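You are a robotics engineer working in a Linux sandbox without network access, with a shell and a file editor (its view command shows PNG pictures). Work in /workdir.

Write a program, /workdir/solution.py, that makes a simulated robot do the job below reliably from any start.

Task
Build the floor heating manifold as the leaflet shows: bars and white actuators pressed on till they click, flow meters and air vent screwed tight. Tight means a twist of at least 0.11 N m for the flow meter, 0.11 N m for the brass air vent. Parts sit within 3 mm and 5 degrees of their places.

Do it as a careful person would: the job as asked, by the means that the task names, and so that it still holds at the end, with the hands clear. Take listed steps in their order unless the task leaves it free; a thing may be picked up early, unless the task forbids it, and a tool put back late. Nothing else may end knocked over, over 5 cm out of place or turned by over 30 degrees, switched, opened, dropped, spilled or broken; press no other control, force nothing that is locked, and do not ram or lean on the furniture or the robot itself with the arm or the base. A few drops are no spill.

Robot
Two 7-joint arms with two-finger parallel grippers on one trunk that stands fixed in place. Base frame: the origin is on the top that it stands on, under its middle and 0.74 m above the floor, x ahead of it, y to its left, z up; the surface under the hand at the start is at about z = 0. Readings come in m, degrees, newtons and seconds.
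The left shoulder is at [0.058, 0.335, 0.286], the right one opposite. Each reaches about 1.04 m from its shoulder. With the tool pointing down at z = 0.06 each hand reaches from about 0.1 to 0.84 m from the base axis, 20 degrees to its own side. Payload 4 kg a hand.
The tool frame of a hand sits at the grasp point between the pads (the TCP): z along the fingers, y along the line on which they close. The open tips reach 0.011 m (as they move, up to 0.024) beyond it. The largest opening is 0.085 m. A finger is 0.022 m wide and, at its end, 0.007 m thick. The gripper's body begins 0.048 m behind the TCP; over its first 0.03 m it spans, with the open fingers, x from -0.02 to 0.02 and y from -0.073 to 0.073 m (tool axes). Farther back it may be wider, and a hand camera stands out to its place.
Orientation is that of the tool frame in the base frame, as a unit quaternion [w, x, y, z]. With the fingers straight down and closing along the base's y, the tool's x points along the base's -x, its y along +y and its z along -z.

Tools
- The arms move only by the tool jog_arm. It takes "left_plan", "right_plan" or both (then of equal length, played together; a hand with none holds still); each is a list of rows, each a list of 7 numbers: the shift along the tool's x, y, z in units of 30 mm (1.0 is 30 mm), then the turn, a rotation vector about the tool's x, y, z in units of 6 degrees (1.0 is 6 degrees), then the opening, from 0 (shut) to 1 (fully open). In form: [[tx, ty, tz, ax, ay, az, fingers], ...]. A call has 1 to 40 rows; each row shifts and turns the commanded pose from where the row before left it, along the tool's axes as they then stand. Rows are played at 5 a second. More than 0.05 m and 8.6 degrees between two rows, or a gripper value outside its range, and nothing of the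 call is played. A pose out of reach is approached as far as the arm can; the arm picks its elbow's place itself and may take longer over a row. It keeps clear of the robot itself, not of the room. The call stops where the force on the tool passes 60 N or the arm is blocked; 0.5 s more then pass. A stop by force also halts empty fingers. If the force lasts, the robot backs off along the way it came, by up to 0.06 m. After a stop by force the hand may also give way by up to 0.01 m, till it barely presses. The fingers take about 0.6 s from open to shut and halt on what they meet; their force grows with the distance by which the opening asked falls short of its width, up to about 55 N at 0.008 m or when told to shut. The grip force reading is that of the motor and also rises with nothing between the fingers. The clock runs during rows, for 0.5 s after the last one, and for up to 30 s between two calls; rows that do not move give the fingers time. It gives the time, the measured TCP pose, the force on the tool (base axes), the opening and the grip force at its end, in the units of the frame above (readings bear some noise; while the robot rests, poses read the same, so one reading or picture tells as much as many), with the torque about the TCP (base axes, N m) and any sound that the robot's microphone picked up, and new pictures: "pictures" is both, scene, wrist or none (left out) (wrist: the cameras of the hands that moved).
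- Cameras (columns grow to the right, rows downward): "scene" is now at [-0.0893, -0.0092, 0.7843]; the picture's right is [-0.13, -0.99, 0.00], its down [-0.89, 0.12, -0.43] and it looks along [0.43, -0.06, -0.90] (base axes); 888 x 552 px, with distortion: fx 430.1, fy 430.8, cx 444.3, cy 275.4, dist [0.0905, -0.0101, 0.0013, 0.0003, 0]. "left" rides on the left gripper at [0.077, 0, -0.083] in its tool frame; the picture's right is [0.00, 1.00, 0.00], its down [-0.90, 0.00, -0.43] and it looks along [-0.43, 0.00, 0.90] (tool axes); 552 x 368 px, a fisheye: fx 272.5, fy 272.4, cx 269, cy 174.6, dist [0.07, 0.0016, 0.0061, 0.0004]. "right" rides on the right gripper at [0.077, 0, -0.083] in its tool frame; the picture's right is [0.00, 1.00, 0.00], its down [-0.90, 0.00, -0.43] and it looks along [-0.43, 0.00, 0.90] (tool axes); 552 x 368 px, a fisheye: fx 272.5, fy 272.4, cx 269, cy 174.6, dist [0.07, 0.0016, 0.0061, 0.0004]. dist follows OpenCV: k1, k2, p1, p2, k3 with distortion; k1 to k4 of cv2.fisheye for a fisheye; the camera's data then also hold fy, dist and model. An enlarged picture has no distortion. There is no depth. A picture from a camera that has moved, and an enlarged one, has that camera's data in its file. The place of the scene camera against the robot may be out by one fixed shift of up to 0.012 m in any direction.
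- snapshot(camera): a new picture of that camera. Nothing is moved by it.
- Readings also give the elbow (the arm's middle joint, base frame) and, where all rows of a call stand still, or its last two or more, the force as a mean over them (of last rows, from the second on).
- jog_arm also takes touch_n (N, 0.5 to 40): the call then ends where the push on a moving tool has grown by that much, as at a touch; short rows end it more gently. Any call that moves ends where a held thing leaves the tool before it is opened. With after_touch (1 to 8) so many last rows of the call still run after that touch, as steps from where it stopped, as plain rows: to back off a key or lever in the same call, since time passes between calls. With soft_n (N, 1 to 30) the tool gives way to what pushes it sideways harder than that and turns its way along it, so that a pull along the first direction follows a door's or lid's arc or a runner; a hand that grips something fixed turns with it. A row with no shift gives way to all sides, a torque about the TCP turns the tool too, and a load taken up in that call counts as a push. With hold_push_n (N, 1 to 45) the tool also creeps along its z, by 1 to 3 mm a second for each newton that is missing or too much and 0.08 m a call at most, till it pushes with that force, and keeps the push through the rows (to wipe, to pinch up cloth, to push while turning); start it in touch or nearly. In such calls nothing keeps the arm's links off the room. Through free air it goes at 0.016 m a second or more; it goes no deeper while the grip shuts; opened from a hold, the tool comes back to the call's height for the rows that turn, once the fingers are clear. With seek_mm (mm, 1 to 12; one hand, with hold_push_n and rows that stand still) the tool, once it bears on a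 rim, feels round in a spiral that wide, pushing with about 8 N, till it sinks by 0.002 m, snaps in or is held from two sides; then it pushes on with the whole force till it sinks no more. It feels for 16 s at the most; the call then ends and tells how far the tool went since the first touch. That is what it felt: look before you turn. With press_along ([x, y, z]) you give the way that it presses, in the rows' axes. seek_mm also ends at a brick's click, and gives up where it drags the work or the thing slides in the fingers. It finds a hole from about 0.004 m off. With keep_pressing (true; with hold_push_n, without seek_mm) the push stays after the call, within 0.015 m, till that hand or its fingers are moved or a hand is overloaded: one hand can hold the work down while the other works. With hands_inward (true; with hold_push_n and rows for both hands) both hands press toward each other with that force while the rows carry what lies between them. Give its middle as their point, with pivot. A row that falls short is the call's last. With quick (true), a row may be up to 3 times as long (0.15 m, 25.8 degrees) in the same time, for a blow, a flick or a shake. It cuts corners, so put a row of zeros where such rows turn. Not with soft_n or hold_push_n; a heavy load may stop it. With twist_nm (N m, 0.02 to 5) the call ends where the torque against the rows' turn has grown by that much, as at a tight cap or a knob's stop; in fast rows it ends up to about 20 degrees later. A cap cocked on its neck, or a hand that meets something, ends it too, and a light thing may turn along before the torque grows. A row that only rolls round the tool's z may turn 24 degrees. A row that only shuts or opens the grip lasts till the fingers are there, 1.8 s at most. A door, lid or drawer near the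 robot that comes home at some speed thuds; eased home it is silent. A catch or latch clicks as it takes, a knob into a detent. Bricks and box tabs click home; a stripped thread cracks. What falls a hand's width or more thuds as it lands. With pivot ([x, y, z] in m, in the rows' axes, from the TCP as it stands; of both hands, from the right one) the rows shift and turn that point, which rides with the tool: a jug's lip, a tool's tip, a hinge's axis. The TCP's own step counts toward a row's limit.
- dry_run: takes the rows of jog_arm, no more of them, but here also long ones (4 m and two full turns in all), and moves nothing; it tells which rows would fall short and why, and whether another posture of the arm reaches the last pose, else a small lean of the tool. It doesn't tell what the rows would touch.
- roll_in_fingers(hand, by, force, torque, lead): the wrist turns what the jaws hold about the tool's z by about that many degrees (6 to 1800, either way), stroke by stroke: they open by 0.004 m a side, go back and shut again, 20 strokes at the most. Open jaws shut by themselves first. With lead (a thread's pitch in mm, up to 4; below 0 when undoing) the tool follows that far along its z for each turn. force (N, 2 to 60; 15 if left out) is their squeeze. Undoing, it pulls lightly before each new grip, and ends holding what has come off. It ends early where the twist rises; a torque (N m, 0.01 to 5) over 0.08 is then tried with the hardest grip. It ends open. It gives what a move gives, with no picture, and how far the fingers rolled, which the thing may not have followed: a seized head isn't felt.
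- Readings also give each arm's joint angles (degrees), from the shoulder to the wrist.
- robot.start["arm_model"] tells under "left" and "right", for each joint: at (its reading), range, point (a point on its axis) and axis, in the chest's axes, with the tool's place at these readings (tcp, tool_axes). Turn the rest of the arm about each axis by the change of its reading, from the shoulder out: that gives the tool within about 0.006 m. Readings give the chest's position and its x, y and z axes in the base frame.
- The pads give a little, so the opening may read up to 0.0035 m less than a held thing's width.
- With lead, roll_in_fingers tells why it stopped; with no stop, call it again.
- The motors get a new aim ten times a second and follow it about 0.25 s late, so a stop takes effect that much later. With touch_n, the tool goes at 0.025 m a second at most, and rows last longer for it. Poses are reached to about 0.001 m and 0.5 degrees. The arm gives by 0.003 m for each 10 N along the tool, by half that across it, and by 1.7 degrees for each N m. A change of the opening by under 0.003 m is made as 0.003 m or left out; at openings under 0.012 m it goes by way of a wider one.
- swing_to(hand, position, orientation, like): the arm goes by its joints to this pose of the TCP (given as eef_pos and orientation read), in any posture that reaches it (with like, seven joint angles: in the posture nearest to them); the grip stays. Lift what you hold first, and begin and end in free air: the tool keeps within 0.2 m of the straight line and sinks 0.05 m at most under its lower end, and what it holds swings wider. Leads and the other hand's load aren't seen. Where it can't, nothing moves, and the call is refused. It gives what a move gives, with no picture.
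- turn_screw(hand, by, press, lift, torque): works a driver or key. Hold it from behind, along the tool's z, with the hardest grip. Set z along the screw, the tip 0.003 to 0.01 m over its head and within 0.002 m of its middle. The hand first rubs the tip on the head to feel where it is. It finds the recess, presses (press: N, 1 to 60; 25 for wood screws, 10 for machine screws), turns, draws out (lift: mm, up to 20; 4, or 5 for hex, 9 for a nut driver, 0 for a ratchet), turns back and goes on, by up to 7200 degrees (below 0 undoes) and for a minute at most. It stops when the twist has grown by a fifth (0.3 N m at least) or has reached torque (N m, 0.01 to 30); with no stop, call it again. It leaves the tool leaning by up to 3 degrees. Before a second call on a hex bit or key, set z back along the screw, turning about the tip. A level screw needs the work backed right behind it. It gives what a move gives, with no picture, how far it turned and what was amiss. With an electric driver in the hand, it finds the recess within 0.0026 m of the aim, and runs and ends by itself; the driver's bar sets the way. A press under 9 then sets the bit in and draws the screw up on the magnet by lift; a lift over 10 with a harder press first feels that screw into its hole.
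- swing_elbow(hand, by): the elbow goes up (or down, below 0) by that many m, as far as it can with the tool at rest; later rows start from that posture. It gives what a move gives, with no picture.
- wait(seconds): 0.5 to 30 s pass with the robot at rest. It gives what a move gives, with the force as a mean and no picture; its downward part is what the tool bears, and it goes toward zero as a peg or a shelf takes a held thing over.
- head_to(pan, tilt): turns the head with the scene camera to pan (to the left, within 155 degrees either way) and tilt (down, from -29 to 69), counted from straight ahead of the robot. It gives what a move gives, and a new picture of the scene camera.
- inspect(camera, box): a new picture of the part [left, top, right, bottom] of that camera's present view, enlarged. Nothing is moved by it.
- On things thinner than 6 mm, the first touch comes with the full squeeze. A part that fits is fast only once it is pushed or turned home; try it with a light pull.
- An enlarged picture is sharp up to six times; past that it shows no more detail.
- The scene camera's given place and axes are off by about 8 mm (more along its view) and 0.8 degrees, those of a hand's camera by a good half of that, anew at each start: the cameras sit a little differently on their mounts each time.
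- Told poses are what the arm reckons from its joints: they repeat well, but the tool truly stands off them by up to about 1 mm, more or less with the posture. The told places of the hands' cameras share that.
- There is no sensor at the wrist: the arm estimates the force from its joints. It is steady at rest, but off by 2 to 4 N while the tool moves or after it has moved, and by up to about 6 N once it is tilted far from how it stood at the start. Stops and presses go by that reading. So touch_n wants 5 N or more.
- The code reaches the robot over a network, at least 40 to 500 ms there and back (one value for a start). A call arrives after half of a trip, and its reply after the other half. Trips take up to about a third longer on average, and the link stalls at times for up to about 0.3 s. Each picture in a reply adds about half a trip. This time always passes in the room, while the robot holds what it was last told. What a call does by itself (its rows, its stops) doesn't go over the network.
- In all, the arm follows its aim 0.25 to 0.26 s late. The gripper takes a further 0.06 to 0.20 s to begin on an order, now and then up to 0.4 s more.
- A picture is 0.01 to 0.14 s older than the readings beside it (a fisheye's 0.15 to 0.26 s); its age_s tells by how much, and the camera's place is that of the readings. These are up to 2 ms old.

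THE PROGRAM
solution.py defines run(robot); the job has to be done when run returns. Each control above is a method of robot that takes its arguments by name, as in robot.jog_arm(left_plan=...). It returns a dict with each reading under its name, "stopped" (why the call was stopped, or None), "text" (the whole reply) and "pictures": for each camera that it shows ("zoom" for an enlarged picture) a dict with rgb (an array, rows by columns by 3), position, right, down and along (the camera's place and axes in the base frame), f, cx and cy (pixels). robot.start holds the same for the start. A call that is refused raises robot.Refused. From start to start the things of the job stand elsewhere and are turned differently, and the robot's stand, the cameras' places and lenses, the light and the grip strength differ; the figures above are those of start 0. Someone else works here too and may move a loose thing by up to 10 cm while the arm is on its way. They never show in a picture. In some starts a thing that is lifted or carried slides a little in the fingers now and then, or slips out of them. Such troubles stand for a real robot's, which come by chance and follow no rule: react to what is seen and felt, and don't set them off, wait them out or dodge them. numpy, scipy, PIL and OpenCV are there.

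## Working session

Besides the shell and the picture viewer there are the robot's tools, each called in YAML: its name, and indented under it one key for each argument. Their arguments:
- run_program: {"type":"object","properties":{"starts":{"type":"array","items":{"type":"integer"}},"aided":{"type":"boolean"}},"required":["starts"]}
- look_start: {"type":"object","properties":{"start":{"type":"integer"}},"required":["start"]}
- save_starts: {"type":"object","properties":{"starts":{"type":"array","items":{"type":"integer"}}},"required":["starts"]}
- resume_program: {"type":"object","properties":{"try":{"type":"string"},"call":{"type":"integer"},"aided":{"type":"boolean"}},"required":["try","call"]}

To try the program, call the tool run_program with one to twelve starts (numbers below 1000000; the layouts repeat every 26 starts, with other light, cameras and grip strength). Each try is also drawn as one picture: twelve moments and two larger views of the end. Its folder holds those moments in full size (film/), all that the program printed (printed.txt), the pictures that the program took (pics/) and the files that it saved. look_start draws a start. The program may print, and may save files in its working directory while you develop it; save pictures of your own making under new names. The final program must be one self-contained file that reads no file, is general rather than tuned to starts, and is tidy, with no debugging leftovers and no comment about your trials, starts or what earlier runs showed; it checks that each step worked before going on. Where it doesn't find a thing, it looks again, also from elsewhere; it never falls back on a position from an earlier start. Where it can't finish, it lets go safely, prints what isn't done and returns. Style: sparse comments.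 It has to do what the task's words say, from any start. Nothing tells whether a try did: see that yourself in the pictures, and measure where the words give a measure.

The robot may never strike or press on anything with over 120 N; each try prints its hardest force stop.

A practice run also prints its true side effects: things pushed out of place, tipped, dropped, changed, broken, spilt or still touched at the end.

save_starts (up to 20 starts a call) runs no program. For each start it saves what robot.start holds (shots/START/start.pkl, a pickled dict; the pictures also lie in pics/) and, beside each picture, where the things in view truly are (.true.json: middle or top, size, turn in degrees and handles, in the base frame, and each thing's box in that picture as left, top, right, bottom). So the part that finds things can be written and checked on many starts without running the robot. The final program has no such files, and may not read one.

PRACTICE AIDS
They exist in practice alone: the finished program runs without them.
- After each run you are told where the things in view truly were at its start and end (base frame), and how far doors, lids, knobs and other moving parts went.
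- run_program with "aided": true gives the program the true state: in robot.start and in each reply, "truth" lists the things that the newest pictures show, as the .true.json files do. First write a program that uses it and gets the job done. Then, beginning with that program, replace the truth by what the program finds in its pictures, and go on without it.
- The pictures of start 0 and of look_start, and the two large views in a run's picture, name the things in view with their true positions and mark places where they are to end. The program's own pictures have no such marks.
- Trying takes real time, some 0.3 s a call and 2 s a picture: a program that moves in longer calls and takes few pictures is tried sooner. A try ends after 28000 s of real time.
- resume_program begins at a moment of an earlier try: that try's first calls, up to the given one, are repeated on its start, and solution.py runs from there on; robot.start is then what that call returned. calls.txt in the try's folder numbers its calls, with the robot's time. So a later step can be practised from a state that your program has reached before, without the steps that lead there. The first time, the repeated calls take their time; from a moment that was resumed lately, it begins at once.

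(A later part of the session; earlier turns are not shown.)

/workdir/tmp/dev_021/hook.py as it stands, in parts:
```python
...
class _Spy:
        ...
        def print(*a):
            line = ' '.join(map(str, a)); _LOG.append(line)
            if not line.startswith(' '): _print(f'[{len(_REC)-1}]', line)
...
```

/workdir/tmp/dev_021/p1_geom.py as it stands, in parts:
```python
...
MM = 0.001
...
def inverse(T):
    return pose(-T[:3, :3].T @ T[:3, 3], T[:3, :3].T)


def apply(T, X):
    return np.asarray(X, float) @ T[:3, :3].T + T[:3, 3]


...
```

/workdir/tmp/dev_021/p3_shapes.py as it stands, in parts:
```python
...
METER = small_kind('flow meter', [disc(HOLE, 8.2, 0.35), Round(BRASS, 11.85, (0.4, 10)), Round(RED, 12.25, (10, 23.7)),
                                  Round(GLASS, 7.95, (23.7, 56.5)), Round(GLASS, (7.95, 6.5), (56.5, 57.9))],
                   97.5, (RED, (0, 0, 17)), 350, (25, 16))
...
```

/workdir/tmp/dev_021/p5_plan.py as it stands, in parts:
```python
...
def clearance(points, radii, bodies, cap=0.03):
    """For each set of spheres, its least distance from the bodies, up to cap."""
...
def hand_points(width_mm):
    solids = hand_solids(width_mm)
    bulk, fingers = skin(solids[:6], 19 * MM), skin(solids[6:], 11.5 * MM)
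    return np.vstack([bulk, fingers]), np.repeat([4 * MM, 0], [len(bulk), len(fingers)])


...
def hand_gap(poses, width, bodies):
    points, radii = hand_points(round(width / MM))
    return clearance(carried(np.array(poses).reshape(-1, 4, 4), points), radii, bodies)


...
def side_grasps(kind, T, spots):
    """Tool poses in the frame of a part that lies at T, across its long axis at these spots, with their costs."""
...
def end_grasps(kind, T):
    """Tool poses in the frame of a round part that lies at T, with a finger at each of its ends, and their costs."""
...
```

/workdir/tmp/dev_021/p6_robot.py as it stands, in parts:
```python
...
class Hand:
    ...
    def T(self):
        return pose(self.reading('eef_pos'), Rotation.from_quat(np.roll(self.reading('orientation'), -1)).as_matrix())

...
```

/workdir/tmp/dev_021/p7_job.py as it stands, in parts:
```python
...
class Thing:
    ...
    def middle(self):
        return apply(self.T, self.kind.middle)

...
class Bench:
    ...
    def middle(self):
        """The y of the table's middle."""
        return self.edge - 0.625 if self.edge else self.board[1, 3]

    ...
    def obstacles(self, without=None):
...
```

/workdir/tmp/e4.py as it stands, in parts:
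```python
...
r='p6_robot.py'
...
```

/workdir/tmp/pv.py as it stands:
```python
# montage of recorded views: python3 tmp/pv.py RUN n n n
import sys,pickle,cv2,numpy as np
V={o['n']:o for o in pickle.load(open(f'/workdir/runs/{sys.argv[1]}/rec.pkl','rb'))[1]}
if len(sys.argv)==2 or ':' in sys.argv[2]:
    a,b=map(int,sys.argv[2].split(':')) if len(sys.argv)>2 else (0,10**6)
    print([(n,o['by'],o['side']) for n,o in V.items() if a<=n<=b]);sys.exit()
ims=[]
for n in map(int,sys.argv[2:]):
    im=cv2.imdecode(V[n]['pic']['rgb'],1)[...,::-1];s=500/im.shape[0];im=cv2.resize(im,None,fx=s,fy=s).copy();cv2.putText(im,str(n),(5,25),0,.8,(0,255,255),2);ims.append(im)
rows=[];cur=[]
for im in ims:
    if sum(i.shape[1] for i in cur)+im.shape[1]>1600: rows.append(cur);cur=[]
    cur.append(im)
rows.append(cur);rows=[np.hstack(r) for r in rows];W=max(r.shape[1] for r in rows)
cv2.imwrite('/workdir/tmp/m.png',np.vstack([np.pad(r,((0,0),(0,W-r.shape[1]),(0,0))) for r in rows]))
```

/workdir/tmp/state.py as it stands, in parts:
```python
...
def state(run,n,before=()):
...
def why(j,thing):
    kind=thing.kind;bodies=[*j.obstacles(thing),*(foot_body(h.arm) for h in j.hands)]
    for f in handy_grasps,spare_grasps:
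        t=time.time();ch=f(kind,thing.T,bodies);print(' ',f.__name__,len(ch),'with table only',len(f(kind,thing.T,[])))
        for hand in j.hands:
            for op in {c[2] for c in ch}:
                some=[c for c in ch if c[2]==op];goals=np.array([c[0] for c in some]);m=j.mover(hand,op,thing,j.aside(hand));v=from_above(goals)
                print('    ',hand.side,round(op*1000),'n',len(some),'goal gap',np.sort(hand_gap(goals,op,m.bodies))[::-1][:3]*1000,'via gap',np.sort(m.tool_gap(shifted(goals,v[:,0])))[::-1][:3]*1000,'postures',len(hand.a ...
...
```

run_program:
  starts: [12,17,20,25,10,3]
  aided: true

```text
start 12: the program ran to its end; ended at 1479 s after 465 calls; force stops 0; side effects: none; picture: runs/021_start12/film.png
truly, at the start (base frame, m): red manifold bar middle [0.38, 0.114, 0.018], turned 178.0 degrees; blue manifold bar middle [0.29, -0.476, 0.018], turned -91.0 degrees; flow meter middle [0.129, 0.028, 0.012], turned -120.0 degrees; valve actuator middle [0.173, -0.279, 0.02], turned 161.0 degrees; flow meter middle [0.187, 0.116, 0.012], turned 160.0 degrees; valve actuator middle [0.281, -0.672, 0.02], turned 68.0 degrees; flow meter middle [0.119, 0.198, 0.012], turned 104.0 degrees; valve actuator middle [0.195, -0.498, 0.02], turned 151.0 degrees; brass air vent middle [0.23, 0.002, 0.015], turned -34.0 degrees; manifold leaflet middle [0.565, -0.223, 0.133], turned -79.0 degrees
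truly, at the end (base frame, m): red manifold bar middle [0.342, -0.171, 0.052], turned -90.0 degrees; blue manifold bar middle [0.248, -0.171, 0.052], turned -90.0 degrees; flow meter middle [0.342, -0.125, 0.095], turned -40.0 degrees; valve actuator middle [0.173, -0.279, 0.02], turned 161.0 degrees; flow meter middle [0.342, -0.175, 0.095], turned -28.0 degrees; valve actuator middle [0.277, -0.672, 0.02], turned 158.0 degrees; flow meter middle [0.313, -0.098, 0.024], turned -1.0 degrees; valve actuator middle [0.195, -0.498, 0.02], turned 151.0 degrees; brass air vent middle [0.23, 0.002, 0.015], turned -34.0 degrees
[88] SHOVED ON PURPOSE blue bar [ 289.3 -474.6   17.1]
[154] SHOVED ON PURPOSE flow meter [129.4  27.9  11.5]
[208] DROPPED ON PURPOSE flow meter at [  2.1 109.3 166.9]
[208] flow meter: the flow meter slipped out of the fingers
[287] DROPPED ON PURPOSE flow meter at [ 43.7 -20.1 165.3]
[287] flow meter: the flow meter slipped out of the fingers
[368] DROPPED ON PURPOSE flow meter at [ 14.7 -70.  166.1]
[368] flow meter: the flow meter slipped out of the fingers
[392] flow meter: there was no way to grip the flow meter
[416] flow meter: there was no way to grip the flow meter
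[442] flow meter: there was no way to grip the flow meter
[453] flow meter: there was no way to grip the flow meter
[463] flow meter: there was no way to grip the flow meter
[465] Not fitted: flow meter, air vent, actuator, actuator, actuator
[465] calls 465 cpu 388 wall 1892

start 17: the program ran to its end; ended at 1095 s after 322 calls; force stops 0; side effects: none; picture: runs/021_start17/film.png
truly, at the start (base frame, m): red manifold bar middle [0.313, 0.317, 0.018], turned 95.0 degrees; blue manifold bar middle [0.336, -0.491, 0.018], turned -88.0 degrees; flow meter middle [0.078, 0.102, 0.012], turned -84.0 degrees; valve actuator middle [0.434, -0.272, 0.02], turned 83.0 degrees; flow meter middle [0.126, -0.002, 0.012], turned 165.0 degrees; valve actuator middle [0.206, -0.252, 0.02], turned -19.0 degrees; flow meter middle [0.434, 0.224, 0.012], turned 80.0 degrees; valve actuator middle [0.071, -0.467, 0.02], turned -89.0 degrees; brass air vent middle [0.433, -0.008, 0.015], turned 166.0 degrees; manifold leaflet middle [0.583, 0.034, 0.133], turned -89.0 degrees
truly, at the end (base frame, m): red manifold bar middle [0.342, -0.071, 0.052], turned -90.0 degrees; blue manifold bar middle [0.248, -0.071, 0.052], turned -90.0 degrees; flow meter middle [0.078, 0.102, 0.012], turned -84.0 degrees; valve actuator middle [0.434, -0.272, 0.02], turned 83.0 degrees; flow meter middle [0.274, -0.08, 0.024], turned -173.0 degrees; valve actuator middle [0.206, -0.252, 0.02], turned -19.0 degrees; flow meter middle [0.342, -0.025, 0.095], turned -119.0 degrees; valve actuator middle [0.071, -0.467, 0.02], turned -89.0 degrees; brass air vent middle [0.433, -0.008, 0.015], turned 166.0 degrees
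[83] DROPPED ON PURPOSE red bar at [ 22.2 -13.9 122. ]
[83] red bar: the red bar slipped out of the fingers
[117] SHOVED ON PURPOSE blue bar [ 337.5 -490.3   17.1]
[171] SHOVED ON PURPOSE flow meter [126.1  -2.   11.5]
[216] DROPPED ON PURPOSE flow meter at [ 30.7  34.9 165.4]
[216] flow meter: the flow meter slipped out of the fingers
[224] flow meter: there was no way to grip the flow meter
[231] flow meter: there was no way to grip the flow meter
[242] flow meter: there was no way to grip the flow meter
[307] flow meter: there was no way to grip the flow meter
[309] flow meter: there was no way to grip the flow meter
[313] flow meter: there was no way to grip the flow meter
[319] flow meter: there was no way to grip the flow meter
[321] flow meter: there was no way to grip the flow meter
[322] Not fitted: flow meter, flow meter, air vent, actuator, actuator, actuator
[322] calls 322 cpu 442 wall 1515

start 20: the program ran to its end; ended at 2256 s after 754 calls; force stops 0; side effects: none; picture: runs/021_start20/film.png
truly, at the start (base frame, m): red manifold bar middle [0.224, 0.526, 0.018], turned -82.0 degrees; blue manifold bar middle [0.362, -0.415, 0.018], turned 156.0 degrees; flow meter middle [0.08, 0.198, 0.012], turned 48.0 degrees; valve actuator middle [0.233, -0.267, 0.02], turned -3.0 degrees; flow meter middle [0.285, 0.338, 0.012], turned 162.0 degrees; valve actuator middle [0.474, -0.263, 0.02], turned 73.0 degrees; flow meter middle [0.333, 0.273, 0.012], turned 172.0 degrees; valve actuator middle [0.092, 0.09, 0.02], turned 60.0 degrees; brass air vent middle [0.364, 0.019, 0.015], turned 41.0 degrees; manifold leaflet middle [0.513, 0.035, 0.133], turned -91.0 degrees
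truly, at the end (base frame, m): red manifold bar middle [0.292, 0.079, 0.052], turned -90.0 degrees; blue manifold bar middle [0.198, 0.079, 0.052], turned -90.0 degrees; flow meter middle [0.292, 0.025, 0.095], turned -23.0 degrees; valve actuator middle [0.198, 0.125, 0.092], turned -161.0 degrees; flow meter middle [0.292, 0.125, 0.095], turned -89.0 degrees; valve actuator middle [0.198, 0.025, 0.092], turned 114.0 degrees; flow meter middle [0.292, 0.075, 0.095], turned 80.0 degrees; valve actuator middle [0.198, 0.075, 0.092], turned -120.0 degrees; brass air vent middle [0.292, -0.027, 0.094], turned 90.0 degrees
[81] DROPPED ON PURPOSE red bar at [ 35.3  10.4 121.6]
[81] red bar: the red bar slipped out of the fingers
[125] SHOVED ON PURPOSE blue bar [ 363.8 -415.1   17.1]
[172] DROPPED ON PURPOSE blue bar at [-61.2 -32.3 121.7]
[172] blue bar: the blue bar slipped out of the fingers
[232] SHOVED ON PURPOSE flow meter [333.7 273.1  11.5]
[276] DROPPED ON PURPOSE flow meter at [ 41.6  83.5 164.8]
[276] flow meter: the flow meter slipped out of the fingers
[406] DROPPED ON PURPOSE flow meter at [ 85.2 -20.1 165.2]
[406] flow meter: the flow meter slipped out of the fingers
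[440] SHOVED ON PURPOSE air vent [365.2  19.2  14.7]
[507] DROPPED ON PURPOSE air vent at [  21.8 -159.6  163.9]
[507] air vent: the air vent slipped out of the fingers
[564] SHOVED ON PURPOSE actuator [ 232.5 -267.2   20. ]
[697] DROPPED ON PURPOSE actuator at [-54.4  -1.  161.9]
[697] actuator: the actuator slipped out of the fingers
[754] The manifold is built.
[754] calls 754 cpu 531 wall 2872

start 25: the program ran to its end; ended at 1634 s after 581 calls; force stops 0; side effects: none; picture: runs/021_start25/film.png
truly, at the start (base frame, m): red manifold bar middle [0.509, 0.191, 0.018], turned 54.0 degrees; blue manifold bar middle [0.452, -0.639, 0.018], turned 68.0 degrees; flow meter middle [0.344, 0.062, 0.012], turned -133.0 degrees; valve actuator middle [0.416, -0.292, 0.02], turned -120.0 degrees; flow meter middle [0.247, 0.14, 0.012], turned 84.0 degrees; valve actuator middle [0.255, -0.609, 0.02], turned 114.0 degrees; flow meter middle [0.169, 0.203, 0.012], turned -34.0 degrees; valve actuator middle [0.311, -0.413, 0.02], turned 54.0 degrees; brass air vent middle [0.424, -0.112, 0.015], turned -117.0 degrees; manifold leaflet middle [0.571, -0.164, 0.133], turned -89.0 degrees
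truly, at the end (base frame, m): red manifold bar middle [0.342, -0.171, 0.052], turned -90.0 degrees; blue manifold bar middle [0.248, -0.171, 0.052], turned -90.0 degrees; flow meter middle [0.342, -0.125, 0.095], turned -77.0 degrees; valve actuator middle [0.248, -0.175, 0.092], turned 142.0 degrees; flow meter middle [0.342, -0.225, 0.095], turned 92.0 degrees; valve actuator middle [0.248, -0.125, 0.092], turned 90.0 degrees; flow meter middle [0.342, -0.175, 0.095], turned -58.0 degrees; valve actuator middle [0.248, -0.225, 0.092], turned 132.0 degrees; brass air vent middle [0.342, -0.277, 0.094], turned 26.0 degrees
[88] SHOVED ON PURPOSE blue bar [ 450.5 -639.7   17.1]
[145] SHOVED ON PURPOSE flow meter [344.8  61.9  11.5]
[243] DROPPED ON PURPOSE flow meter at [ 88.6  47.2 165.1]
[243] flow meter: the flow meter slipped out of the fingers
[336] SHOVED ON PURPOSE air vent [ 424.5 -112.4   14.7]
[400] SHOVED ON PURPOSE actuator [ 255.1 -608.8   20. ]
[490] DROPPED ON PURPOSE actuator at [-89.8  19.4 163. ]
[490] actuator: the actuator slipped out of the fingers
[581] The manifold is built.
[581] calls 581 cpu 277 wall 2045

start 10: the program ran to its end; ended at 1898 s after 695 calls; force stops 0; side effects: none; picture: runs/021_start10/film.png
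truly, at the start (base frame, m): red manifold bar middle [0.369, 0.151, 0.018], turned 101.0 degrees; blue manifold bar middle [0.423, -0.566, 0.018], turned -52.0 degrees; flow meter middle [0.193, 0.071, 0.012], turned 37.0 degrees; flow meter middle [0.555, 0.139, 0.012], turned 74.0 degrees; valve actuator middle [0.22, -0.352, 0.02], turned -57.0 degrees; flow meter middle [0.144, 0.159, 0.012], turned -114.0 degrees; valve actuator middle [0.182, -0.627, 0.02], turned -83.0 degrees; brass air vent middle [0.28, 0.167, 0.015], turned -71.0 degrees; water pump pliers middle [0.66, -0.611, 0.008], turned -76.0 degrees
truly, at the end (base frame, m): red manifold bar middle [0.342, -0.171, 0.052], turned -90.0 degrees; blue manifold bar middle [0.248, -0.171, 0.052], turned -90.0 degrees; flow meter middle [0.342, -0.125, 0.095], turned -49.0 degrees; valve actuator middle [0.248, -0.125, 0.092], turned 51.0 degrees; flow meter middle [0.342, -0.225, 0.095], turned 172.0 degrees; valve actuator middle [0.248, -0.175, 0.092], turned 120.0 degrees; flow meter middle [0.342, -0.175, 0.095], turned 42.0 degrees; valve actuator middle [0.248, -0.225, 0.092], turned -120.0 degrees; brass air vent middle [0.342, -0.277, 0.094], turned -7.0 degrees
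[92] SHOVED ON PURPOSE blue bar [ 422.6 -564.5   17.1]
[143] DROPPED ON PURPOSE blue bar at [-31.3 -43.6 120.9]
[143] blue bar: the blue bar slipped out of the fingers
[193] SHOVED ON PURPOSE flow meter [143.9 158.   11.5]
[349] DROPPED ON PURPOSE flow meter at [ 86.7   9.  165.6]
[349] flow meter: the flow meter slipped out of the fingers
[397] SHOVED ON PURPOSE air vent [281.  165.5  14.7]
[463] SHOVED ON PURPOSE actuator [  82.2 -521.7   20. ]
[509] DROPPED ON PURPOSE actuator at [-94.8  44.7 162.2]
[509] actuator: the actuator slipped out of the fingers
[517] actuator: the actuator is not where it was
[524] actuator: the actuator is not where it was
[536] actuator: the actuator is not where it was
[695] The manifold is built.
[695] calls 695 cpu 332 wall 2328

start 3: the program ran to its end; ended at 3577 s after 1344 calls; force stops 0; side effects: mf actuator0 was dropped, not set down; mf actuator2 was dropped, not set down; picture: runs/021_start3/film.png
truly, at the start (base frame, m): red manifold bar middle [0.261, 0.029, 0.018], turned 10.0 degrees; blue manifold bar middle [0.317, -0.595, 0.018], turned -159.0 degrees; flow meter middle [0.438, -0.102, 0.012], turned -86.0 degrees; valve actuator middle [0.171, -0.104, 0.02], turned 107.0 degrees; flow meter middle [0.333, 0.155, 0.012], turned -15.0 degrees; valve actuator middle [0.242, -0.35, 0.02], turned -19.0 degrees; flow meter middle [0.463, 0.133, 0.012], turned -88.0 degrees; valve actuator middle [0.157, -0.397, 0.02], turned -17.0 degrees; brass air vent middle [0.246, 0.122, 0.015], turned -72.0 degrees; manifold leaflet middle [0.583, -0.222, 0.133], turned -89.0 degrees
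truly, at the end (base frame, m): red manifold bar middle [0.342, -0.171, 0.052], turned -90.0 degrees; blue manifold bar middle [0.248, -0.171, 0.052], turned -90.0 degrees; flow meter middle [0.342, -0.125, 0.095], turned -69.0 degrees; valve actuator middle [0.248, -0.175, 0.092], turned 4.0 degrees; flow meter middle [0.342, -0.225, 0.095], turned 99.0 degrees; valve actuator middle [0.248, -0.125, 0.092], turned 103.0 degrees; flow meter middle [0.342, -0.175, 0.095], turned -56.0 degrees; valve actuator middle [0.248, -0.225, 0.092], turned -109.0 degrees; brass air vent middle [0.342, -0.277, 0.094], turned 73.0 degrees
[85] DROPPED ON PURPOSE red bar at [ 98.7 -43.1 121.9]
[85] red bar: the red bar slipped out of the fingers
[121] SHOVED ON PURPOSE blue bar [ 317.9 -594.4   17.1]
[184] SHOVED ON PURPOSE flow meter [ 439.2 -101.8   11.5]
[211] flow meter: no way was found for the left hand
[337] DROPPED ON PURPOSE flow meter at [ 91.9 -10.7 165.3]
[337] flow meter: the flow meter slipped out of the fingers
[352] flow meter: there was no way to grip the flow meter
[421] SHOVED ON PURPOSE air vent [246.5 120.9  14.7]
[483] SHOVED ON PURPOSE actuator [ 170.6 -104.8   20. ]
[553] DROPPED ON PURPOSE actuator at [-86.1   7.4 161.5]
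[553] actuator: the actuator slipped out of the fingers
[575] actuator: the actuator slipped out of the fingers
[668] actuator: the actuator slipped out of the fingers
[694] actuator: the actuator slipped out of the fingers
[740] DROPPED ON PURPOSE actuator at [-83.2 -28.4 161.9]
[740] actuator: the actuator slipped out of the fingers
[904] actuator: no actuator is to be found
[1068] actuator: no actuator is to be found
[1117] actuator: the actuator slipped out of the fingers
[1171] DROPPED ON PURPOSE actuator at [-91.8  -0.6 162.1]
[1171] actuator: the actuator slipped out of the fingers
[1273] actuator: the actuator slipped out of the fingers
[1344] The manifold is built.
[1344] calls 1344 cpu 731 wall 4193
```

```bash
cd /workdir; F='travel\|^        \|refit_board\|observe $\|stopped in row'; grep -v "$F" runs/021_start12/log.txt | cut -c1-190 | tail -32; echo; grep -v "$F" runs/021_start17/log.txt | cut -c1-190 | tail -42
```

```text
  [359] 1067s cpu 9.4 hand_over left w 16.1 p [ 0. -0. 53.] axis [ -0.    0.  -57.3] at [360.5  87.8 114.6]
      [366] jog_arm heard: thud
DROPPED ON PURPOSE flow meter at [ 14.7 -70.  166.1]
  [368] build FAILED the flow meter slipped out of the fingers
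flow meter: the flow meter slipped out of the fingers
  [373] 1101s cpu 1.0 on_seat NONE
  [392] 1184s cpu 6.6 shove flow meter to [ 294.9 -124.3   23.5]
  [392] grip FAILED there was no way to grip the flow meter
  [392] build FAILED there was no way to grip the flow meter
flow meter: there was no way to grip the flow meter
  [397] 1191s cpu 1.0 on_seat NONE
  [416] 1270s cpu 10.3 shove flow meter to [ 309.5 -202.9   23.5]
  [416] grip FAILED there was no way to grip the flow meter
  [416] build FAILED there was no way to grip the flow meter
flow meter: there was no way to grip the flow meter
  [426] 1289s cpu 1.2 on_seat NONE
  [442] 1365s cpu 6.4 shove flow meter to [312.6 -85.2  23.5]
  [442] grip FAILED there was no way to grip the flow meter
  [442] build FAILED there was no way to grip the flow meter
flow meter: there was no way to grip the flow meter
  [448] 1374s cpu 1.1 on_seat NONE
  [453] 1388s cpu 9.4 shove flow meter to [313.4 -98.8  23.5]
  [453] grip FAILED there was no way to grip the flow meter
  [453] build FAILED there was no way to grip the flow meter
flow meter: there was no way to grip the flow meter
  [457] 1427s cpu 1.1 on_seat NONE
  [463] 1441s cpu 9.9 shove flow meter to [313.5 -98.9  23.5]
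  [463] grip FAILED there was no way to grip the flow meter
  [463] build FAILED there was no way to grip the flow meter
flow meter: there was no way to grip the flow meter
Not fitted: flow meter, air vent, actuator, actuator, actuator
calls 465 cpu 388 wall 1892

  [237] 663s cpu 0.9 on_seat NONE
  [242] 674s cpu 10.8 shove flow meter to [273.3 -79.5  23.5]
  [242] grip FAILED there was no way to grip the flow meter
  [242] build FAILED there was no way to grip the flow meter
flow meter: there was no way to grip the flow meter
  [250] 719s cpu 1.0 on_seat NONE
  [263] 744s cpu 0.3 approach flow meter err [ 0.4  0.1 -0.5] tilt 97.5/98 F [ 2.2 -2.1  3.3]
  [265] 749s cpu 1.4 grip left w 24.9 p [12.   0.  14.6] axis [-57.3  -0.   -0. ]
  [268] 751s cpu 0.3 check_held left w 24.9 p [11.2 -0.3 15.2] axis [-57.3   0.3   0.4] score 0.91 err [0.4 0.9 0. ] tilt 97.7/98
  [274] 769s cpu 0.3 check_held left w 24.9 p [11.  -0.2 15.4] axis [-57.3   0.3   0.2] score 0.76 err [-0.5 -1.7  1. ] tilt 45.1/45
  [282] 782s cpu 1.3 check_held left w 24.9 p [11.8 -0.3 14.5] axis [-57.3   0.1   0.2] score 0.77 err [-0.1 -0.5  0.8] tilt 45.1/45
  [289] 796s cpu 8.0 hand_over right w 16.0 p [ 0.  0. 53.] axis [ -0.   -0.  -57.3] at [323.1 136.9 128.7]
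  [293] 804s cpu 0.3 check_held right w 16.0 p [-0.2  0.3 53.9] axis [  0.2   0.  -57.3] score 0.66 err [ 0.6 -0.1 -0.2] tilt 0.3/0
  [295] 806s cpu 0.3 check_held right w 16.0 p [-0.2  0.3 54. ] axis [ -0.1  -0.1 -57.3] score 0.71 err [ 0.5 -0.3  0.1] tilt 0.4/0
  [297] 810s cpu 1.4 set_on right over seat [-0.3 -0.7  5.4] F [ 1.2  1.6 -0.3] q [ 47.  28.  -0. 108.   0.  45.  13.]
  [301] 822s cpu 0.0 start_thread [ 0.1 -0.5 61. ] q [ 44.  27.  -4. 108.   2.  45.  11.]
      [302] roll_in_fingers fingers rolled: 720.0
      [303] roll_in_fingers fingers rolled: 372.0 stopped: the twist at the wrist rose to the torque asked for
  [303] 912s cpu 0.1 tighten [341.7 -26.  123.1] q [  76.   32.   42.  110.  -28.   48. -126.]
  [305] 914s cpu 14.8 build ======== flow meter DONE rolled 1092.0
  [307] 919s cpu 9.8 shove flow meter to [274.7 -79.2  23.5]
  [307] grip FAILED there was no way to grip the flow meter
  [307] build FAILED there was no way to grip the flow meter
flow meter: there was no way to grip the flow meter
  [309] 950s cpu 11.3 shove flow meter to [274.7 -79.4  23.5]
  [309] grip FAILED there was no way to grip the flow meter
  [309] build FAILED there was no way to grip the flow meter
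flow meter: there was no way to grip the flow meter
  [313] 987s cpu 10.8 shove flow meter to [274.6 -79.2  23.5]
  [313] grip FAILED there was no way to grip the flow meter
  [313] build FAILED there was no way to grip the flow meter
flow meter: there was no way to grip the flow meter
  [319] 1029s cpu 10.3 shove flow meter to [274.  -79.6  23.5]
  [319] grip FAILED there was no way to grip the flow meter
  [319] build FAILED there was no way to grip the flow meter
flow meter: there was no way to grip the flow meter
  [321] 1061s cpu 10.7 shove flow meter to [274.3 -79.7  23.5]
  [321] grip FAILED there was no way to grip the flow meter
  [321] build FAILED there was no way to grip the flow meter
flow meter: there was no way to grip the flow meter
Not fitted: flow meter, flow meter, air vent, actuator, actuator, actuator
calls 322 cpu 442 wall 1515
```

```bash
cd /workdir && python3 tmp/pv.py 021_start12 373:465; python3 tmp/pv.py 021_start17 216:245; grep -v 'travel\|refit_board' runs/021_start12/log.txt | awk '/\[373\]/,/\[443\]/' | cut -c1-200 | head -60
```

```text
[(373, 'on_seat', 'right'), (376, 'look_over', 'right'), (378, 'confirm', 'right'), (397, 'on_seat', 'right'), (401, 'confirm', 'right'), (426, 'on_seat', 'right'), (431, 'confirm', 'left'), (448, 'on_seat', 'right'), (453, 'confirm', 'left'), (457, 'on_seat', 'right'), (463, 'confirm', 'right')]
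[(219, 'on_seat', 'right'), (221, 'look_over', 'right'), (224, 'confirm', 'right'), (228, 'on_seat', 'right'), (231, 'confirm', 'right'), (237, 'on_seat', 'left'), (242, 'confirm', 'left')]
  [373] 1101s cpu 1.0 on_seat NONE
  [376] 1111s cpu 1.8 observe 
  [378] 1117s cpu 1.4 observe 
        flow meter 0.90 close [ 301.6 -173.6   23.5] err [-0.4  0.4 -0.5] tilt 97.5/98
      [390] jog_arm stopped in row 19 (right hand): the force on the tool changed by as much as was asked; the commanded pose now lies on the row's line, as far along as the tool got
  [392] 1184s cpu 6.6 shove flow meter to [ 294.9 -124.3   23.5]
  [392] grip FAILED there was no way to grip the flow meter
  [392] build FAILED there was no way to grip the flow meter
flow meter: there was no way to grip the flow meter
  [397] 1191s cpu 1.0 on_seat NONE
  [401] 1200s cpu 0.8 observe 
        flow meter 0.92 close [ 308.9 -138.4   23.5] err [-0.1 -1.4 -0.5] tilt 97.5/98
  [416] 1270s cpu 10.3 shove flow meter to [ 309.5 -202.9   23.5]
  [416] grip FAILED there was no way to grip the flow meter
  [416] build FAILED there was no way to grip the flow meter
flow meter: there was no way to grip the flow meter
  [426] 1289s cpu 1.2 on_seat NONE
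  [431] 1302s cpu 1.0 observe 
        flow meter 0.82 close [ 312.3 -149.2   23.5] err [ 0.3 -0.2  0.5] tilt 97.5/98
  [442] 1365s cpu 6.4 shove flow meter to [312.6 -85.2  23.5]
  [442] grip FAILED there was no way to grip the flow meter
  [442] build FAILED there was no way to grip the flow meter
flow meter: there was no way to grip the flow meter
  [448] 1374s cpu 1.1 on_seat NONE
  [453] 1388s cpu 0.3 observe 
        flow meter 0.82 close [313.4 -98.8  23.5] err [ 0.4 -0.8 -0.5] tilt 97.5/94
        air vent 0.75  [229.6   1.5  14.7] err [-0.4 -0.5 -0.3] tilt 88.0/88
  [453] 1388s cpu 9.4 shove flow meter to [313.4 -98.8  23.5]
  [453] grip FAILED there was no way to grip the flow meter
  [453] build FAILED there was no way to grip the flow meter
flow meter: there was no way to grip the flow meter
  [457] 1427s cpu 1.1 on_seat NONE
  [463] 1441s cpu 0.9 observe 
        flow meter 0.87 close [313.5 -98.9  23.5] err [ 0.5 -0.9 -0.5] tilt 97.5/94
        air vent 0.75  [229.6   1.5  14.7] err [-0.4 -0.5 -0.3] tilt 88.0/88
  [463] 1441s cpu 9.9 shove flow meter to [313.5 -98.9  23.5]
  [463] grip FAILED there was no way to grip the flow meter
  [463] build FAILED there was no way to grip the flow meter
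flow meter: there was no way to grip the flow meter
Not fitted: flow meter, air vent, actuator, actuator, actuator
calls 465 cpu 388 wall 1892
```

```bash
cd /workdir && python3 tmp/pv.py 021_start12 378 401 431 453 && cp tmp/m.png tmp/m1.png && python3 tmp/pv.py 021_start17 224 231 242 && python3 -c "
import cv2,numpy as np
a,b=cv2.imread('/workdir/tmp/m1.png'),cv2.imread('/workdir/tmp/m.png')
ims=[a[:500,:500],a[:500,500:1000],a[:500,1000:1500],a[500:,:500],b[:500,:500],b[:500,1000:1500]]
cv2.imwrite('/workdir/tmp/m.png',np.vstack([np.hstack(ims[:3]),np.hstack(ims[3:])]))"
```

```text
(no output)
```

View /workdir/tmp/m.png

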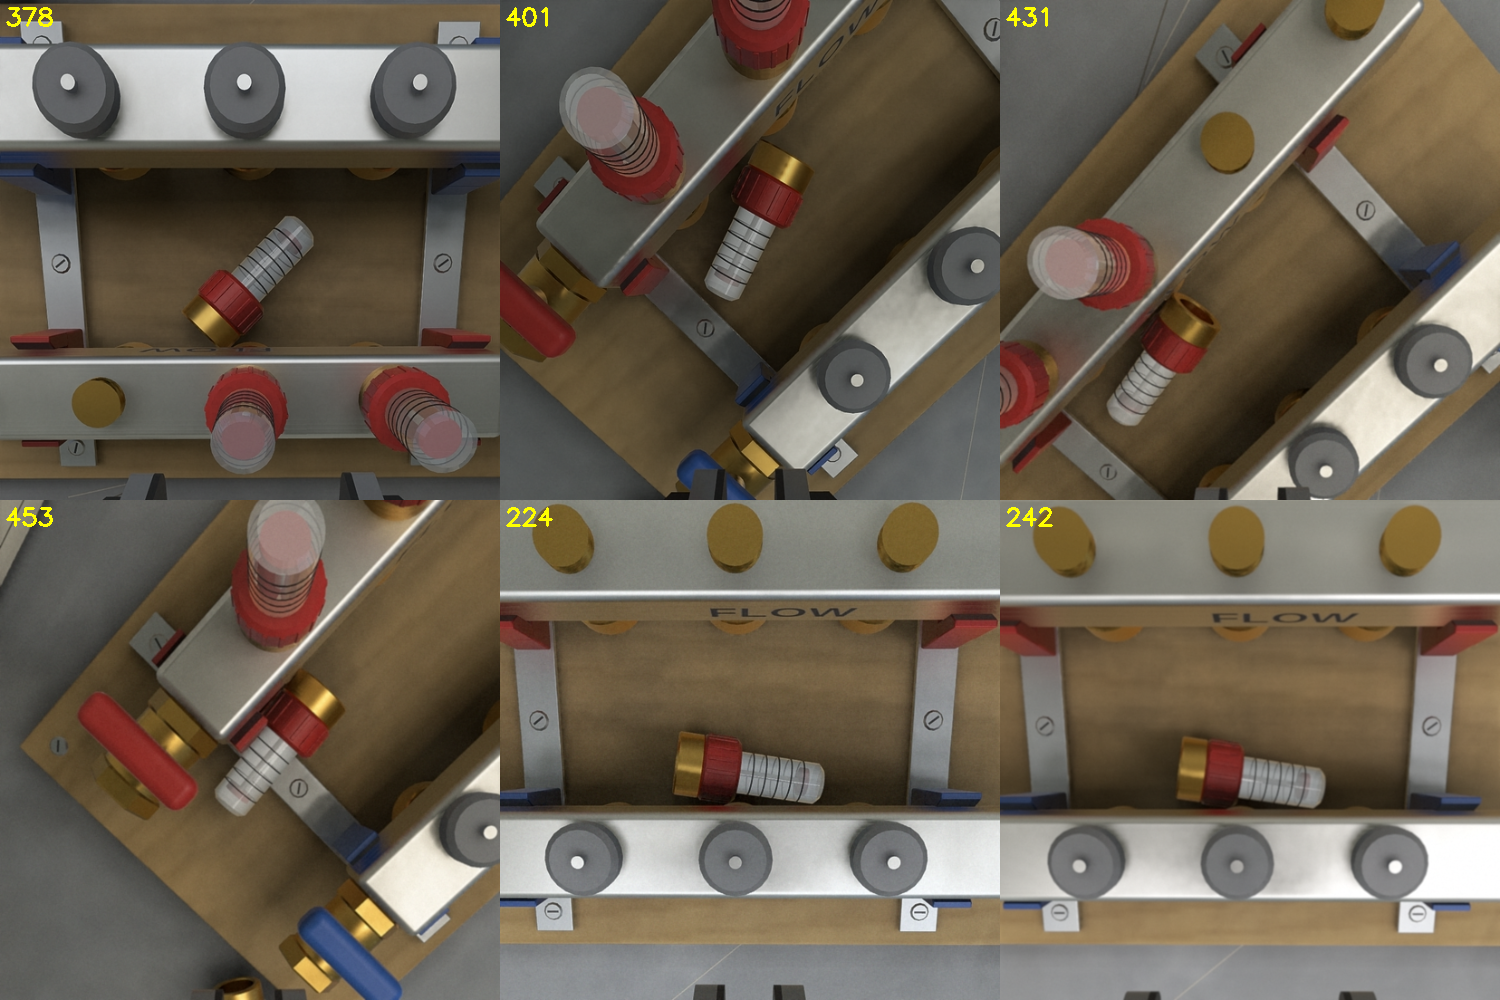

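```bash
cd /workdir && cat > tmp/t_lane.py <<'E'
exec(open("/workdir/tmp/t_push.py").read().rsplit("if __name__",1)[0])
def blame(j,th,grasps,width,play=7):
    poses=th.T@np.array([G for G,_ in grasps]);bodies=j.obstacles(th)
    ok=poses[:,2,2]<-.55;poses=poses[ok]
    g=np.minimum(hand_gap(poses,width+play*MM,bodies),hand_gap(poses,width,bodies))
    for k in np.argsort(-g)[:3]:
        G=poses[k];P,r=hand_points(round(width/MM+play));c=clearance(apply(G,P)[:,None],r[:,None],bodies);i=c.argmin()
        print('     gap %.1f'%(g[k]*1000),'z',G[:3,2]*10,'y',G[:3,1]*10,'worst tool pt',P[i]*1000,'board pt',apply(inverse(j.board)@G,P[i])*1000)
if __name__=='__main__':
  for run_,n in (('021_start17',224),('021_start12',378),('021_start12',401),('021_start12',453)):
    j,V=state(run_,n);th=[t for t in j.loose if t.kind is METER and t.close][0];print(run_,n,apply(inverse(j.board),th.middle)*1000,th.T[:3,2]*10)
    why(j,th)
    print('   end');blame(j,th,end_grasps(METER,th.T),2*METER.middle[2])
    print('   side');blame(j,th,side_grasps(METER,th.T,(24,12)),METER.width)
    print('   tube');blame(j,th,side_grasps(METER,th.T,(38,)),METER.top_width)
E
OPENBLAS_NUM_THREADS=1 timeout 550 python3 tmp/t_lane.py 2>&1 | cut -c1-230
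```

```text
021_start17 224 [-20.8  -4.1  23.5] [-1.4 -9.8 -1.3]
  handy_grasps 0 with table only 36
  spare_grasps 0 with table only 192
   end
     gap -1.8 z [-3.9  1.8 -9.1] y [1.4 9.8 1.3] worst tool pt [ 11.  -39.5  18. ] board pt [-37.7 -41.5  20.2]
     gap -1.8 z [-3.9  1.8 -9.1] y [-1.4 -9.8 -1.3] worst tool pt [-11.   39.5  18. ] board pt [-37.7 -41.5  20.2]
     gap -3.3 z [-5.7  1.9 -8. ] y [-1.4 -9.8 -1.3] worst tool pt [-11.   39.5  18. ] board pt [-40.3 -41.7  24.8]
   side
     gap -8.7 z [ 6.1  2.7 -7.4] y [ 7.9 -1.9  5.8] worst tool pt [  0.  -23.    1.5] board pt [-46.3   1.8  20.4]
     gap -8.7 z [ 6.1  2.7 -7.4] y [-7.9  1.9 -5.8] worst tool pt [ 0.  23.   1.5] board pt [-46.3   1.8  20.4]
     gap -9.4 z [ 6.1  2.7 -7.4] y [-7.9  1.9 -5.8] worst tool pt [ 0. 23.  5.] board pt [-47.2   1.4  21.5]
   tube
     gap -9.2 z [-2.2 -1.  -9.7] y [-9.7  1.1  2.1] worst tool pt [ 0.  25.5 -6.5] board pt [-41.2  -7.2  52.9]
     gap -9.2 z [-2.2 -1.  -9.7] y [ 9.7 -1.1 -2.1] worst tool pt [  0.  -25.5  -6.5] board pt [-41.2  -7.2  52.9]
     gap -10.0 z [ 6.1  2.7 -7.4] y [-7.9  1.9 -5.8] worst tool pt [-19.   11.5 -14.3] board pt [-52.3  -1.9  47. ]
021_start12 378 [ 6.9  1.3 23.5] [-7.1  6.9 -1.3]
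  handy_grasps 0 with table only 36
  spare_grasps 0 with table only 192
   end
     gap -10.5 z [ 0.9 -0.9 -9.9] y [ 7.1 -6.9  1.3] worst tool pt [  4.7 -68.5 -32.5] board pt [-45.   53.   55.4]
     gap -10.5 z [ 0.9 -0.9 -9.9] y [-7.1  6.9 -1.3] worst tool pt [ -4.7  68.5 -32.5] board pt [-45.   53.   55.4]
     gap -10.9 z [-0.5 -2.4 -9.7] y [-7.1  6.9 -1.3] worst tool pt [  4.7  68.5 -23. ] board pt [-45.7  52.   53.4]
   side
     gap -5.6 z [ 0.9 -0.9 -9.9] y [-7.  -7.2  0. ] worst tool pt [ -4.7 -52.  -17. ] board pt [40.1 41.5 59.8]
     gap -5.6 z [ 0.9 -0.9 -9.9] y [7.  7.2 0. ] worst tool pt [  4.7  52.  -17. ] board pt [40.1 41.5 59.8]
     gap -6.7 z [ 0.4  2.4 -9.7] y [6.6 7.2 2.1] worst tool pt [-14.  41. -34.] board pt [45.8  5.3 82.8]
   tube
     gap -7.6 z [-1.5  4.  -9.1] y [6.6 7.2 2.1] worst tool pt [-20.  30. -48.] board pt [45.3 -9.3 82.2]
     gap -7.6 z [-1.5  4.  -9.1] y [-6.6 -7.2 -2.1] worst tool pt [ 20. -30. -48.] board pt [45.3 -9.3 82.2]
     gap -8.5 z [ 1.3 -4.1 -9. ] y [ 7.   6.8 -2.1] worst tool pt [ -4.7  68.  -33.3] board pt [44.7 72.5 57.8]
021_start12 401 [14.2 36.5 23.5] [-2.9  9.5 -1.3]
  handy_grasps 0 with table only 36
  spare_grasps 0 with table only 192
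   end
     gap -1.8 z [ 2.4 -0.6 -9.7] y [-2.9  9.5 -1.3] worst tool pt [-11.  -39.5  18. ] board pt [36.6  2.4 28.2]
     gap -1.8 z [ 2.4 -0.6 -9.7] y [ 2.9 -9.5  1.3] worst tool pt [11.  39.5 18. ] board pt [36.6  2.4 28.2]
     gap -1.8 z [ 2.4 -0.6 -9.7] y [ 2.9 -9.5  1.3] worst tool pt [-19.  -46.5 -21. ] board pt [-29.2  75.6  47.8]
   side
     gap -9.4 z [-5.8  4.8 -6.6] y [ 8.   1.7 -5.8] worst tool pt [-20.   0. -48.] board pt [ 53.6 -28.   59.1]
     gap -9.9 z [-5.8  4.8 -6.6] y [ 8.   1.7 -5.8] worst tool pt [-20.   0. -48.] board pt [ 55.1 -29.2  60.8]
     gap -10.0 z [ 2.4 -0.6 -9.7] y [-9.3 -3.1 -2.1] worst tool pt [-14.   52.  -26.5] board pt [-42.8  19.8  53. ]
   tube
     gap -9.1 z [ 1.5  1.9 -9.7] y [-9.3 -3.1 -2.1] worst tool pt [-14.   47.5 -25.8] board pt [-43.7  35.2  55.9]
     gap -9.1 z [ 1.5  1.9 -9.7] y [9.3 3.1 2.1] worst tool pt [ 14.  -47.5 -25.8] board pt [-43.7  35.2  55.9]
     gap -9.8 z [ 0.9 -8.  -5.9] y [-9.4 -2.6  2.1] worst tool pt [-14.   57.5 -33.3] board pt [-51.7  77.8  53.2]
021_start12 453 [18.9 76.1 23.5] [-0.7  9.9 -1.3]
  handy_grasps 0 with table only 36
  spare_grasps 0 with table only 192
   end
     gap 0.1 z [ 2.2 -1.1 -9.7] y [-0.7  9.9 -1.3] worst tool pt [-11.  -39.5   8.5] board pt [31.  38.9 37.4]
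     gap 0.1 z [ 2.2 -1.1 -9.7] y [ 0.7 -9.9  1.3] worst tool pt [11.  39.5  8.5] board pt [31.  38.9 37.4]
     gap -0.7 z [ 2.2 -1.1 -9.7] y [ 0.7 -9.9  1.3] worst tool pt [-11.  -39.5  18. ] board pt [  2.  113.4  12.5]
   side
     gap -8.1 z [ 4.  -5.7 -7.2] y [-9.1 -1.2 -4. ] worst tool pt [  8.  -30.    1.5] board pt [40.1 75.6 50.2]
     gap -8.1 z [ 4.  -5.7 -7.2] y [9.1 1.2 4. ] worst tool pt [-8.  30.   1.5] board pt [40.1 75.6 50.2]
     gap -8.2 z [ 2.1 -7.8 -5.9] y [-9.7 -1.  -2.1] worst tool pt [  8.  -30.    1.5] board pt [44.5 81.2 45.8]
   tube
     gap -6.7 z [ 2.2 -1.1 -9.7] y [9.7 1.  2.1] worst tool pt [-8.  25.5  2.2] board pt [39.9 81.4 45.4]
     gap -6.7 z [ 2.2 -1.1 -9.7] y [-9.7 -1.  -2.1] worst tool pt [  8.  -25.5   2.2] board pt [39.9 81.4 45.4]
     gap -7.1 z [ 2.2 -1.1 -9.7] y [-9.7 -1.  -2.1] worst tool pt [  8.  -25.5  19.7] board pt [44.2 79.2 26.1]
```

```bash
cd /workdir && F='^        \|refit_board\|observe $\|stopped in row'; grep -v "$F" runs/021_start3/log.txt | awk '/\[55[0-9]\]/,/\[760\]/' | cut -c1-175 | grep -v "check_held\|approach" | head -75; cat runs/021_start3/printed.txt | tail -3
```

```text
      [551] jog_arm heard: thud
DROPPED ON PURPOSE actuator at [-86.1   7.4 161.5]
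  [553] build FAILED the actuator slipped out of the fingers
actuator: the actuator slipped out of the fingers
  [555] 1708s cpu 0.1 travel left [399.6 320.4 660.4] z [ 7.1  0.  -7. ] q [  4. -18.  -0.  70.   3.  83.  -3.] cost 0.00 n 1
  [556] 1711s cpu 0.1 travel right [ 294.2 -125.7  248.8] z [-4.4  0.  -9. ] q [ 28.  21.  -1.  98. -12.  84. -25.] cost 0.14 n 333
  [557] 1711s cpu 1.2 on_seat NONE
  [559] 1720s cpu 0.1 travel right [ 166.1 -126.5  232.6] z [ 1.5 -1.5 -9.8] q [  65.   -1.  -11.  124.   11.   64. -126.] cost 0.35 n 446
  [562] 1728s cpu 0.1 travel right [ 215.5 -397.3  153.8] z [-2.  -0.  -9.8] q [ -18.    5.   -0.  137.    5.   49. -166.] cost 0.95 n 302
  [565] 1733s cpu 0.0 travel right [ 206.  -436.6  130.5] z [-4.3  3.1 -8.5] q [ -34.   26.    3.  123.   -1.   63. -155.] cost 4.06 n 83
  [571] 1741s cpu 1.7 grip right w 39.2 p [-10.4  -0.    9.6] axis [49.6 -0.  28.6]
      [575] swing_to stopped (right hand): the held thing left the tool; the commanded pose is now the measured one
  [575] travel FAILED the actuator slipped out of the fingers
  [575] hand_over FAILED the actuator slipped out of the fingers
  [575] build FAILED the actuator slipped out of the fingers
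actuator: the actuator slipped out of the fingers
  [577] 1758s cpu 0.0 travel right [ 337.3 -166.9  222.7] z [-4.5  3.8 -8.1] q [   7.   24.    1.  104.  -26.   80. -125.] cost 0.17 n 333
  [578] 1758s cpu 1.1 on_seat NONE
  [579] 1762s cpu 0.0 travel right [ 212.7 -373.1  232.7] z [-1.5 -1.5 -9.8] q [   2.   -9.    2.  131.    9.   67. -140.] cost 0.22 n 383
  [581] 1766s cpu 0.0 travel right [ 276.2 -311.6  160.3] z [-1.5 -1.5 -9.8] q [  14.    9.    0.  130.    8.   52. -154.] cost 0.14 n 491
  [583] 1770s cpu 0.1 travel right [ 330.8 -418.   114.9] z [-5.   5.  -7.1] q [ -30.   45.    0.   97.  -11.   82. -140.] cost 1.72 n 394
  [589] 1780s cpu 0.4 travel right [ 230.9 -246.1  123.7] z [-1.5 -6.6 -7.4] q [  53.   33.    0.  122.   18.   65. -107.] cost 1.91 n 220
  [590] 1780s cpu 32.0 examine actuator at [ 234.7 -354.1   30. ] score 0.62 [ -53.3 -174.3   20.4] err [-1.1  0.7  0.4] tilt 90.6/90
  [593] 1820s cpu 0.1 travel right [ 267.8 -385.1  140.4] z [-1.7  2.7 -9.5] q [-23.  16.   6. 129. -13.  52.  22.] cost 3.12 n 211
  [599] 1828s cpu 3.2 grip right w 39.2 p [11.6  0.  12.5] axis [-55.3  -0.   14.8]
  [607] 1850s cpu 1.2 travel right [339.8 125.5 140.3] z [ 3.3  7.2 -6.1] q [ 69.  34.  22. 136.  27. -45. 159.] cost 4.09 n 16
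  [610] 1856s cpu 0.1 travel left [376.8 204.7 187.8] z [-3.4 -7.1 -6.2] q [-12.  35.   2. 108. -40.  79. -28.] cost 0.65 n 36
  [621] 1879s cpu 0.1 travel right [ 399.8 -319.8  660. ] z [ 7.1 -0.  -7. ] q [  4. -18.  -0.  70.   3.  82.  -3.] cost 0.00 n 1
  [621] 1879s cpu 11.1 hand_over left w 39.2 p [ 0.   0.  51.1] axis [ -0.   -0.  -57.3] at [359.7 164.8 154.8]
  [624] 1885s cpu 0.1 travel left [ 247.3 -125.6  187.2] z [ -0.  -0. -10.] q [ 54.  33. -22.  87.  13.  63.  11.] cost 0.95 n 154
  [629] 1892s cpu 1.8 set_on left over seat [ 0.3 -0.   1.6] F [0.2 0.4 1.7] q [ 55.  38. -20.  93.  16.  52.   8.]
      [630] jog_arm heard: snap
  [631] 1895s cpu 0.0 press z 65.7
  [633] 1898s cpu 52.8 build ======== actuator DONE rolled 0
  [635] 1904s cpu 0.0 travel left [155.1  -8.9 155. ] z [-1.5 -1.4 -9.8] q [ 61.  16.  -4. 122. -16.  39.  82.] cost 0.27 n 318
  [638] 1914s cpu 0.0 travel left [145.7 -31.6 137.5] z [-2.4 -1.  -9.7] q [ 68.  22.   6. 117. -25.  44. 111.] cost 5.62 n 419
  [644] 1922s cpu 6.2 grip left w 39.7 p [36.7 -0.  19.9] axis [-55.3   0.  -14.8]
  [649] 1932s cpu 0.1 travel left [318.3  75.5 137.7] z [-3.1 -0.  -9.5] q [ 35.  30.  -1. 104. -12.  61. 151.] cost -1.82 n 561
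  [654] 1940s cpu 2.2 put_down [318.6  75.2 137.9]
  [655] 1942s cpu 0.0 travel left [337.1  74.6 155.8] z [-2.  -0.  -9.8] q [ 36.  26.  -0. 104.  -8.  59. 148.] cost 0.02 n 448
  [658] 1948s cpu 0.0 travel left [265.1  75.5 139.9] z [ -0.   0. -10.] q [ 51.  17.  -0. 122.   0.  41. 129.] cost 0.82 n 288
  [664] 1956s cpu 2.7 grip left w 39.2 p [12.   0.  10.1] axis [-57.3  -0.    0. ]
      [668] swing_to stopped (left hand): the held thing left the tool; the commanded pose is now the measured one
  [668] travel FAILED the actuator slipped out of the fingers
  [668] hand_over FAILED the actuator slipped out of the fingers
  [668] build FAILED the actuator slipped out of the fingers
actuator: the actuator slipped out of the fingers
  [670] 1971s cpu 0.0 travel left [326.8 137.3 233.9] z [-1.5 -1.5 -9.8] q [ 24.  10.  -1. 111. -13.  63. 116.] cost 0.07 n 443
  [672] 1974s cpu 0.0 travel left [312.5 161.3 154.6] z [-1.5 -1.5 -9.8] q [ 21.  16.  -2. 122. -15.  48. 123.] cost 0.07 n 382
  [675] 1977s cpu 0.0 travel left [320.1 151.2 161.1] z [-1.5 -1.5 -9.8] q [ 22.  16.  -2. 120. -14.  49. 121.] cost 0.02 n 415
  [677] 1981s cpu 0.0 travel left [360.8 168.6 133.4] z [-6.  -2.1 -7.7] q [ 10.  42.  -2.  95. -18.  79.  83.] cost 1.62 n 275
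  [679] 1985s cpu 0.1 travel left [293.8  35.6 151.7] z [ 1.   5.4 -8.3] q [ 65.  39.  -2.  91.  20.  79. 101.] cost 1.90 n 219
  [680] 1985s cpu 20.9 examine actuator at [279.8 111.7  30. ] score 0.48 [-20.4 298.   25.2] err [ 0.7  0.9 -1.8] tilt 142.0/146
  [682] 2013s cpu 0.0 travel left [289.4  65.  122.6] z [-3.   7.4 -6. ] q [ 42.  61. -30.  73.  24. 106. 162.] cost 1.35 n 361
  [688] 2021s cpu 3.9 grip left w 39.7 p [12.  -0.  10.1] axis [-57.3   0.    0. ]
      [694] swing_to stopped (left hand): the held thing left the tool; the commanded pose is now the measured one
  [694] travel FAILED the actuator slipped out of the fingers
  [694] hand_over FAILED the actuator slipped out of the fingers
  [694] build FAILED the actuator slipped out of the fingers
actuator: the actuator slipped out of the fingers
  [696] 2042s cpu 0.0 travel left [343.9 179.1 234.2] z [-1.5 -1.5 -9.8] q [ 16.  11.  -2. 111. -11.  65. 122.] cost 0.16 n 441
  [698] 2046s cpu 0.0 travel left [174.3 210.4 155.4] z [-2.   0.  -9.8] q [ 26.   3.  -9. 139.  -8.  48. 152.] cost 0.60 n 177
  [702] 2058s cpu 0.1 travel left [399.8 320.5 660.2] z [ 7.1 -0.  -7.1] q [  4. -18.   0.  70.   3.  83.  -3.] cost 0.00 n 1
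  [706] 2070s cpu 0.1 travel right [143.  224.9 139.4] z [-2.1 -0.1 -9.8] q [  76.   45.    2.   72.  -13.   68. -155.] cost 1.89 n 87
  [712] 2078s cpu 2.3 grip right w 39.7 p [-12.   -0.   13.1] axis [57.3  0.   0. ]
  [720] 2099s cpu 0.2 travel right [340.4 124.5 110.2] z [ 3.   6.4 -7.1] q [ 68.  35.  20. 131.  31. -35. -25.] cost 3.89 n 16
  [723] 2104s cpu 0.1 travel left [372.8 191.6 165.7] z [-3.  -6.4 -7.1] q [ -6.  33.   3. 112. -40.  71. -30.] cost 0.84 n 64
  [733] 2123s cpu 0.1 travel right [ 399.7 -319.8  660.3] z [ 7.1 -0.  -7.1] q [  4. -18.  -0.  70.   3.  83.  -3.] cost 0.00 n 1
  [733] 2123s cpu 9.9 hand_over left w 39.7 p [-0.   0.  51.1] axis [  0.   -0.  -57.3] at [356.7 158.4 128.5]
  [736] 2131s cpu 1.3 travel left [ 247.  -175.7  186.8] z [ -0.  -0. -10.] q [ 79.  37.  16.  78. -11.  67.  29.] cost 0.94 n 75
      [738] jog_arm heard: thud
DROPPED ON PURPOSE actuator at [-83.2 -28.4 161.9]
  [740] build FAILED the actuator slipped out of the fingers
actuator: the actuator slipped out of the fingers
  [743] 2143s cpu 0.1 travel left [399.6 320.4 660.3] z [ 7.1 -0.  -7. ] q [  4. -18.   0.  70.   3.  82.  -3.] cost 0.00 n 1
[1273] actuator: the actuator slipped out of the fingers
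[1344] The manifold is built.
[1344] calls 1344 cpu 731 wall 4193
```

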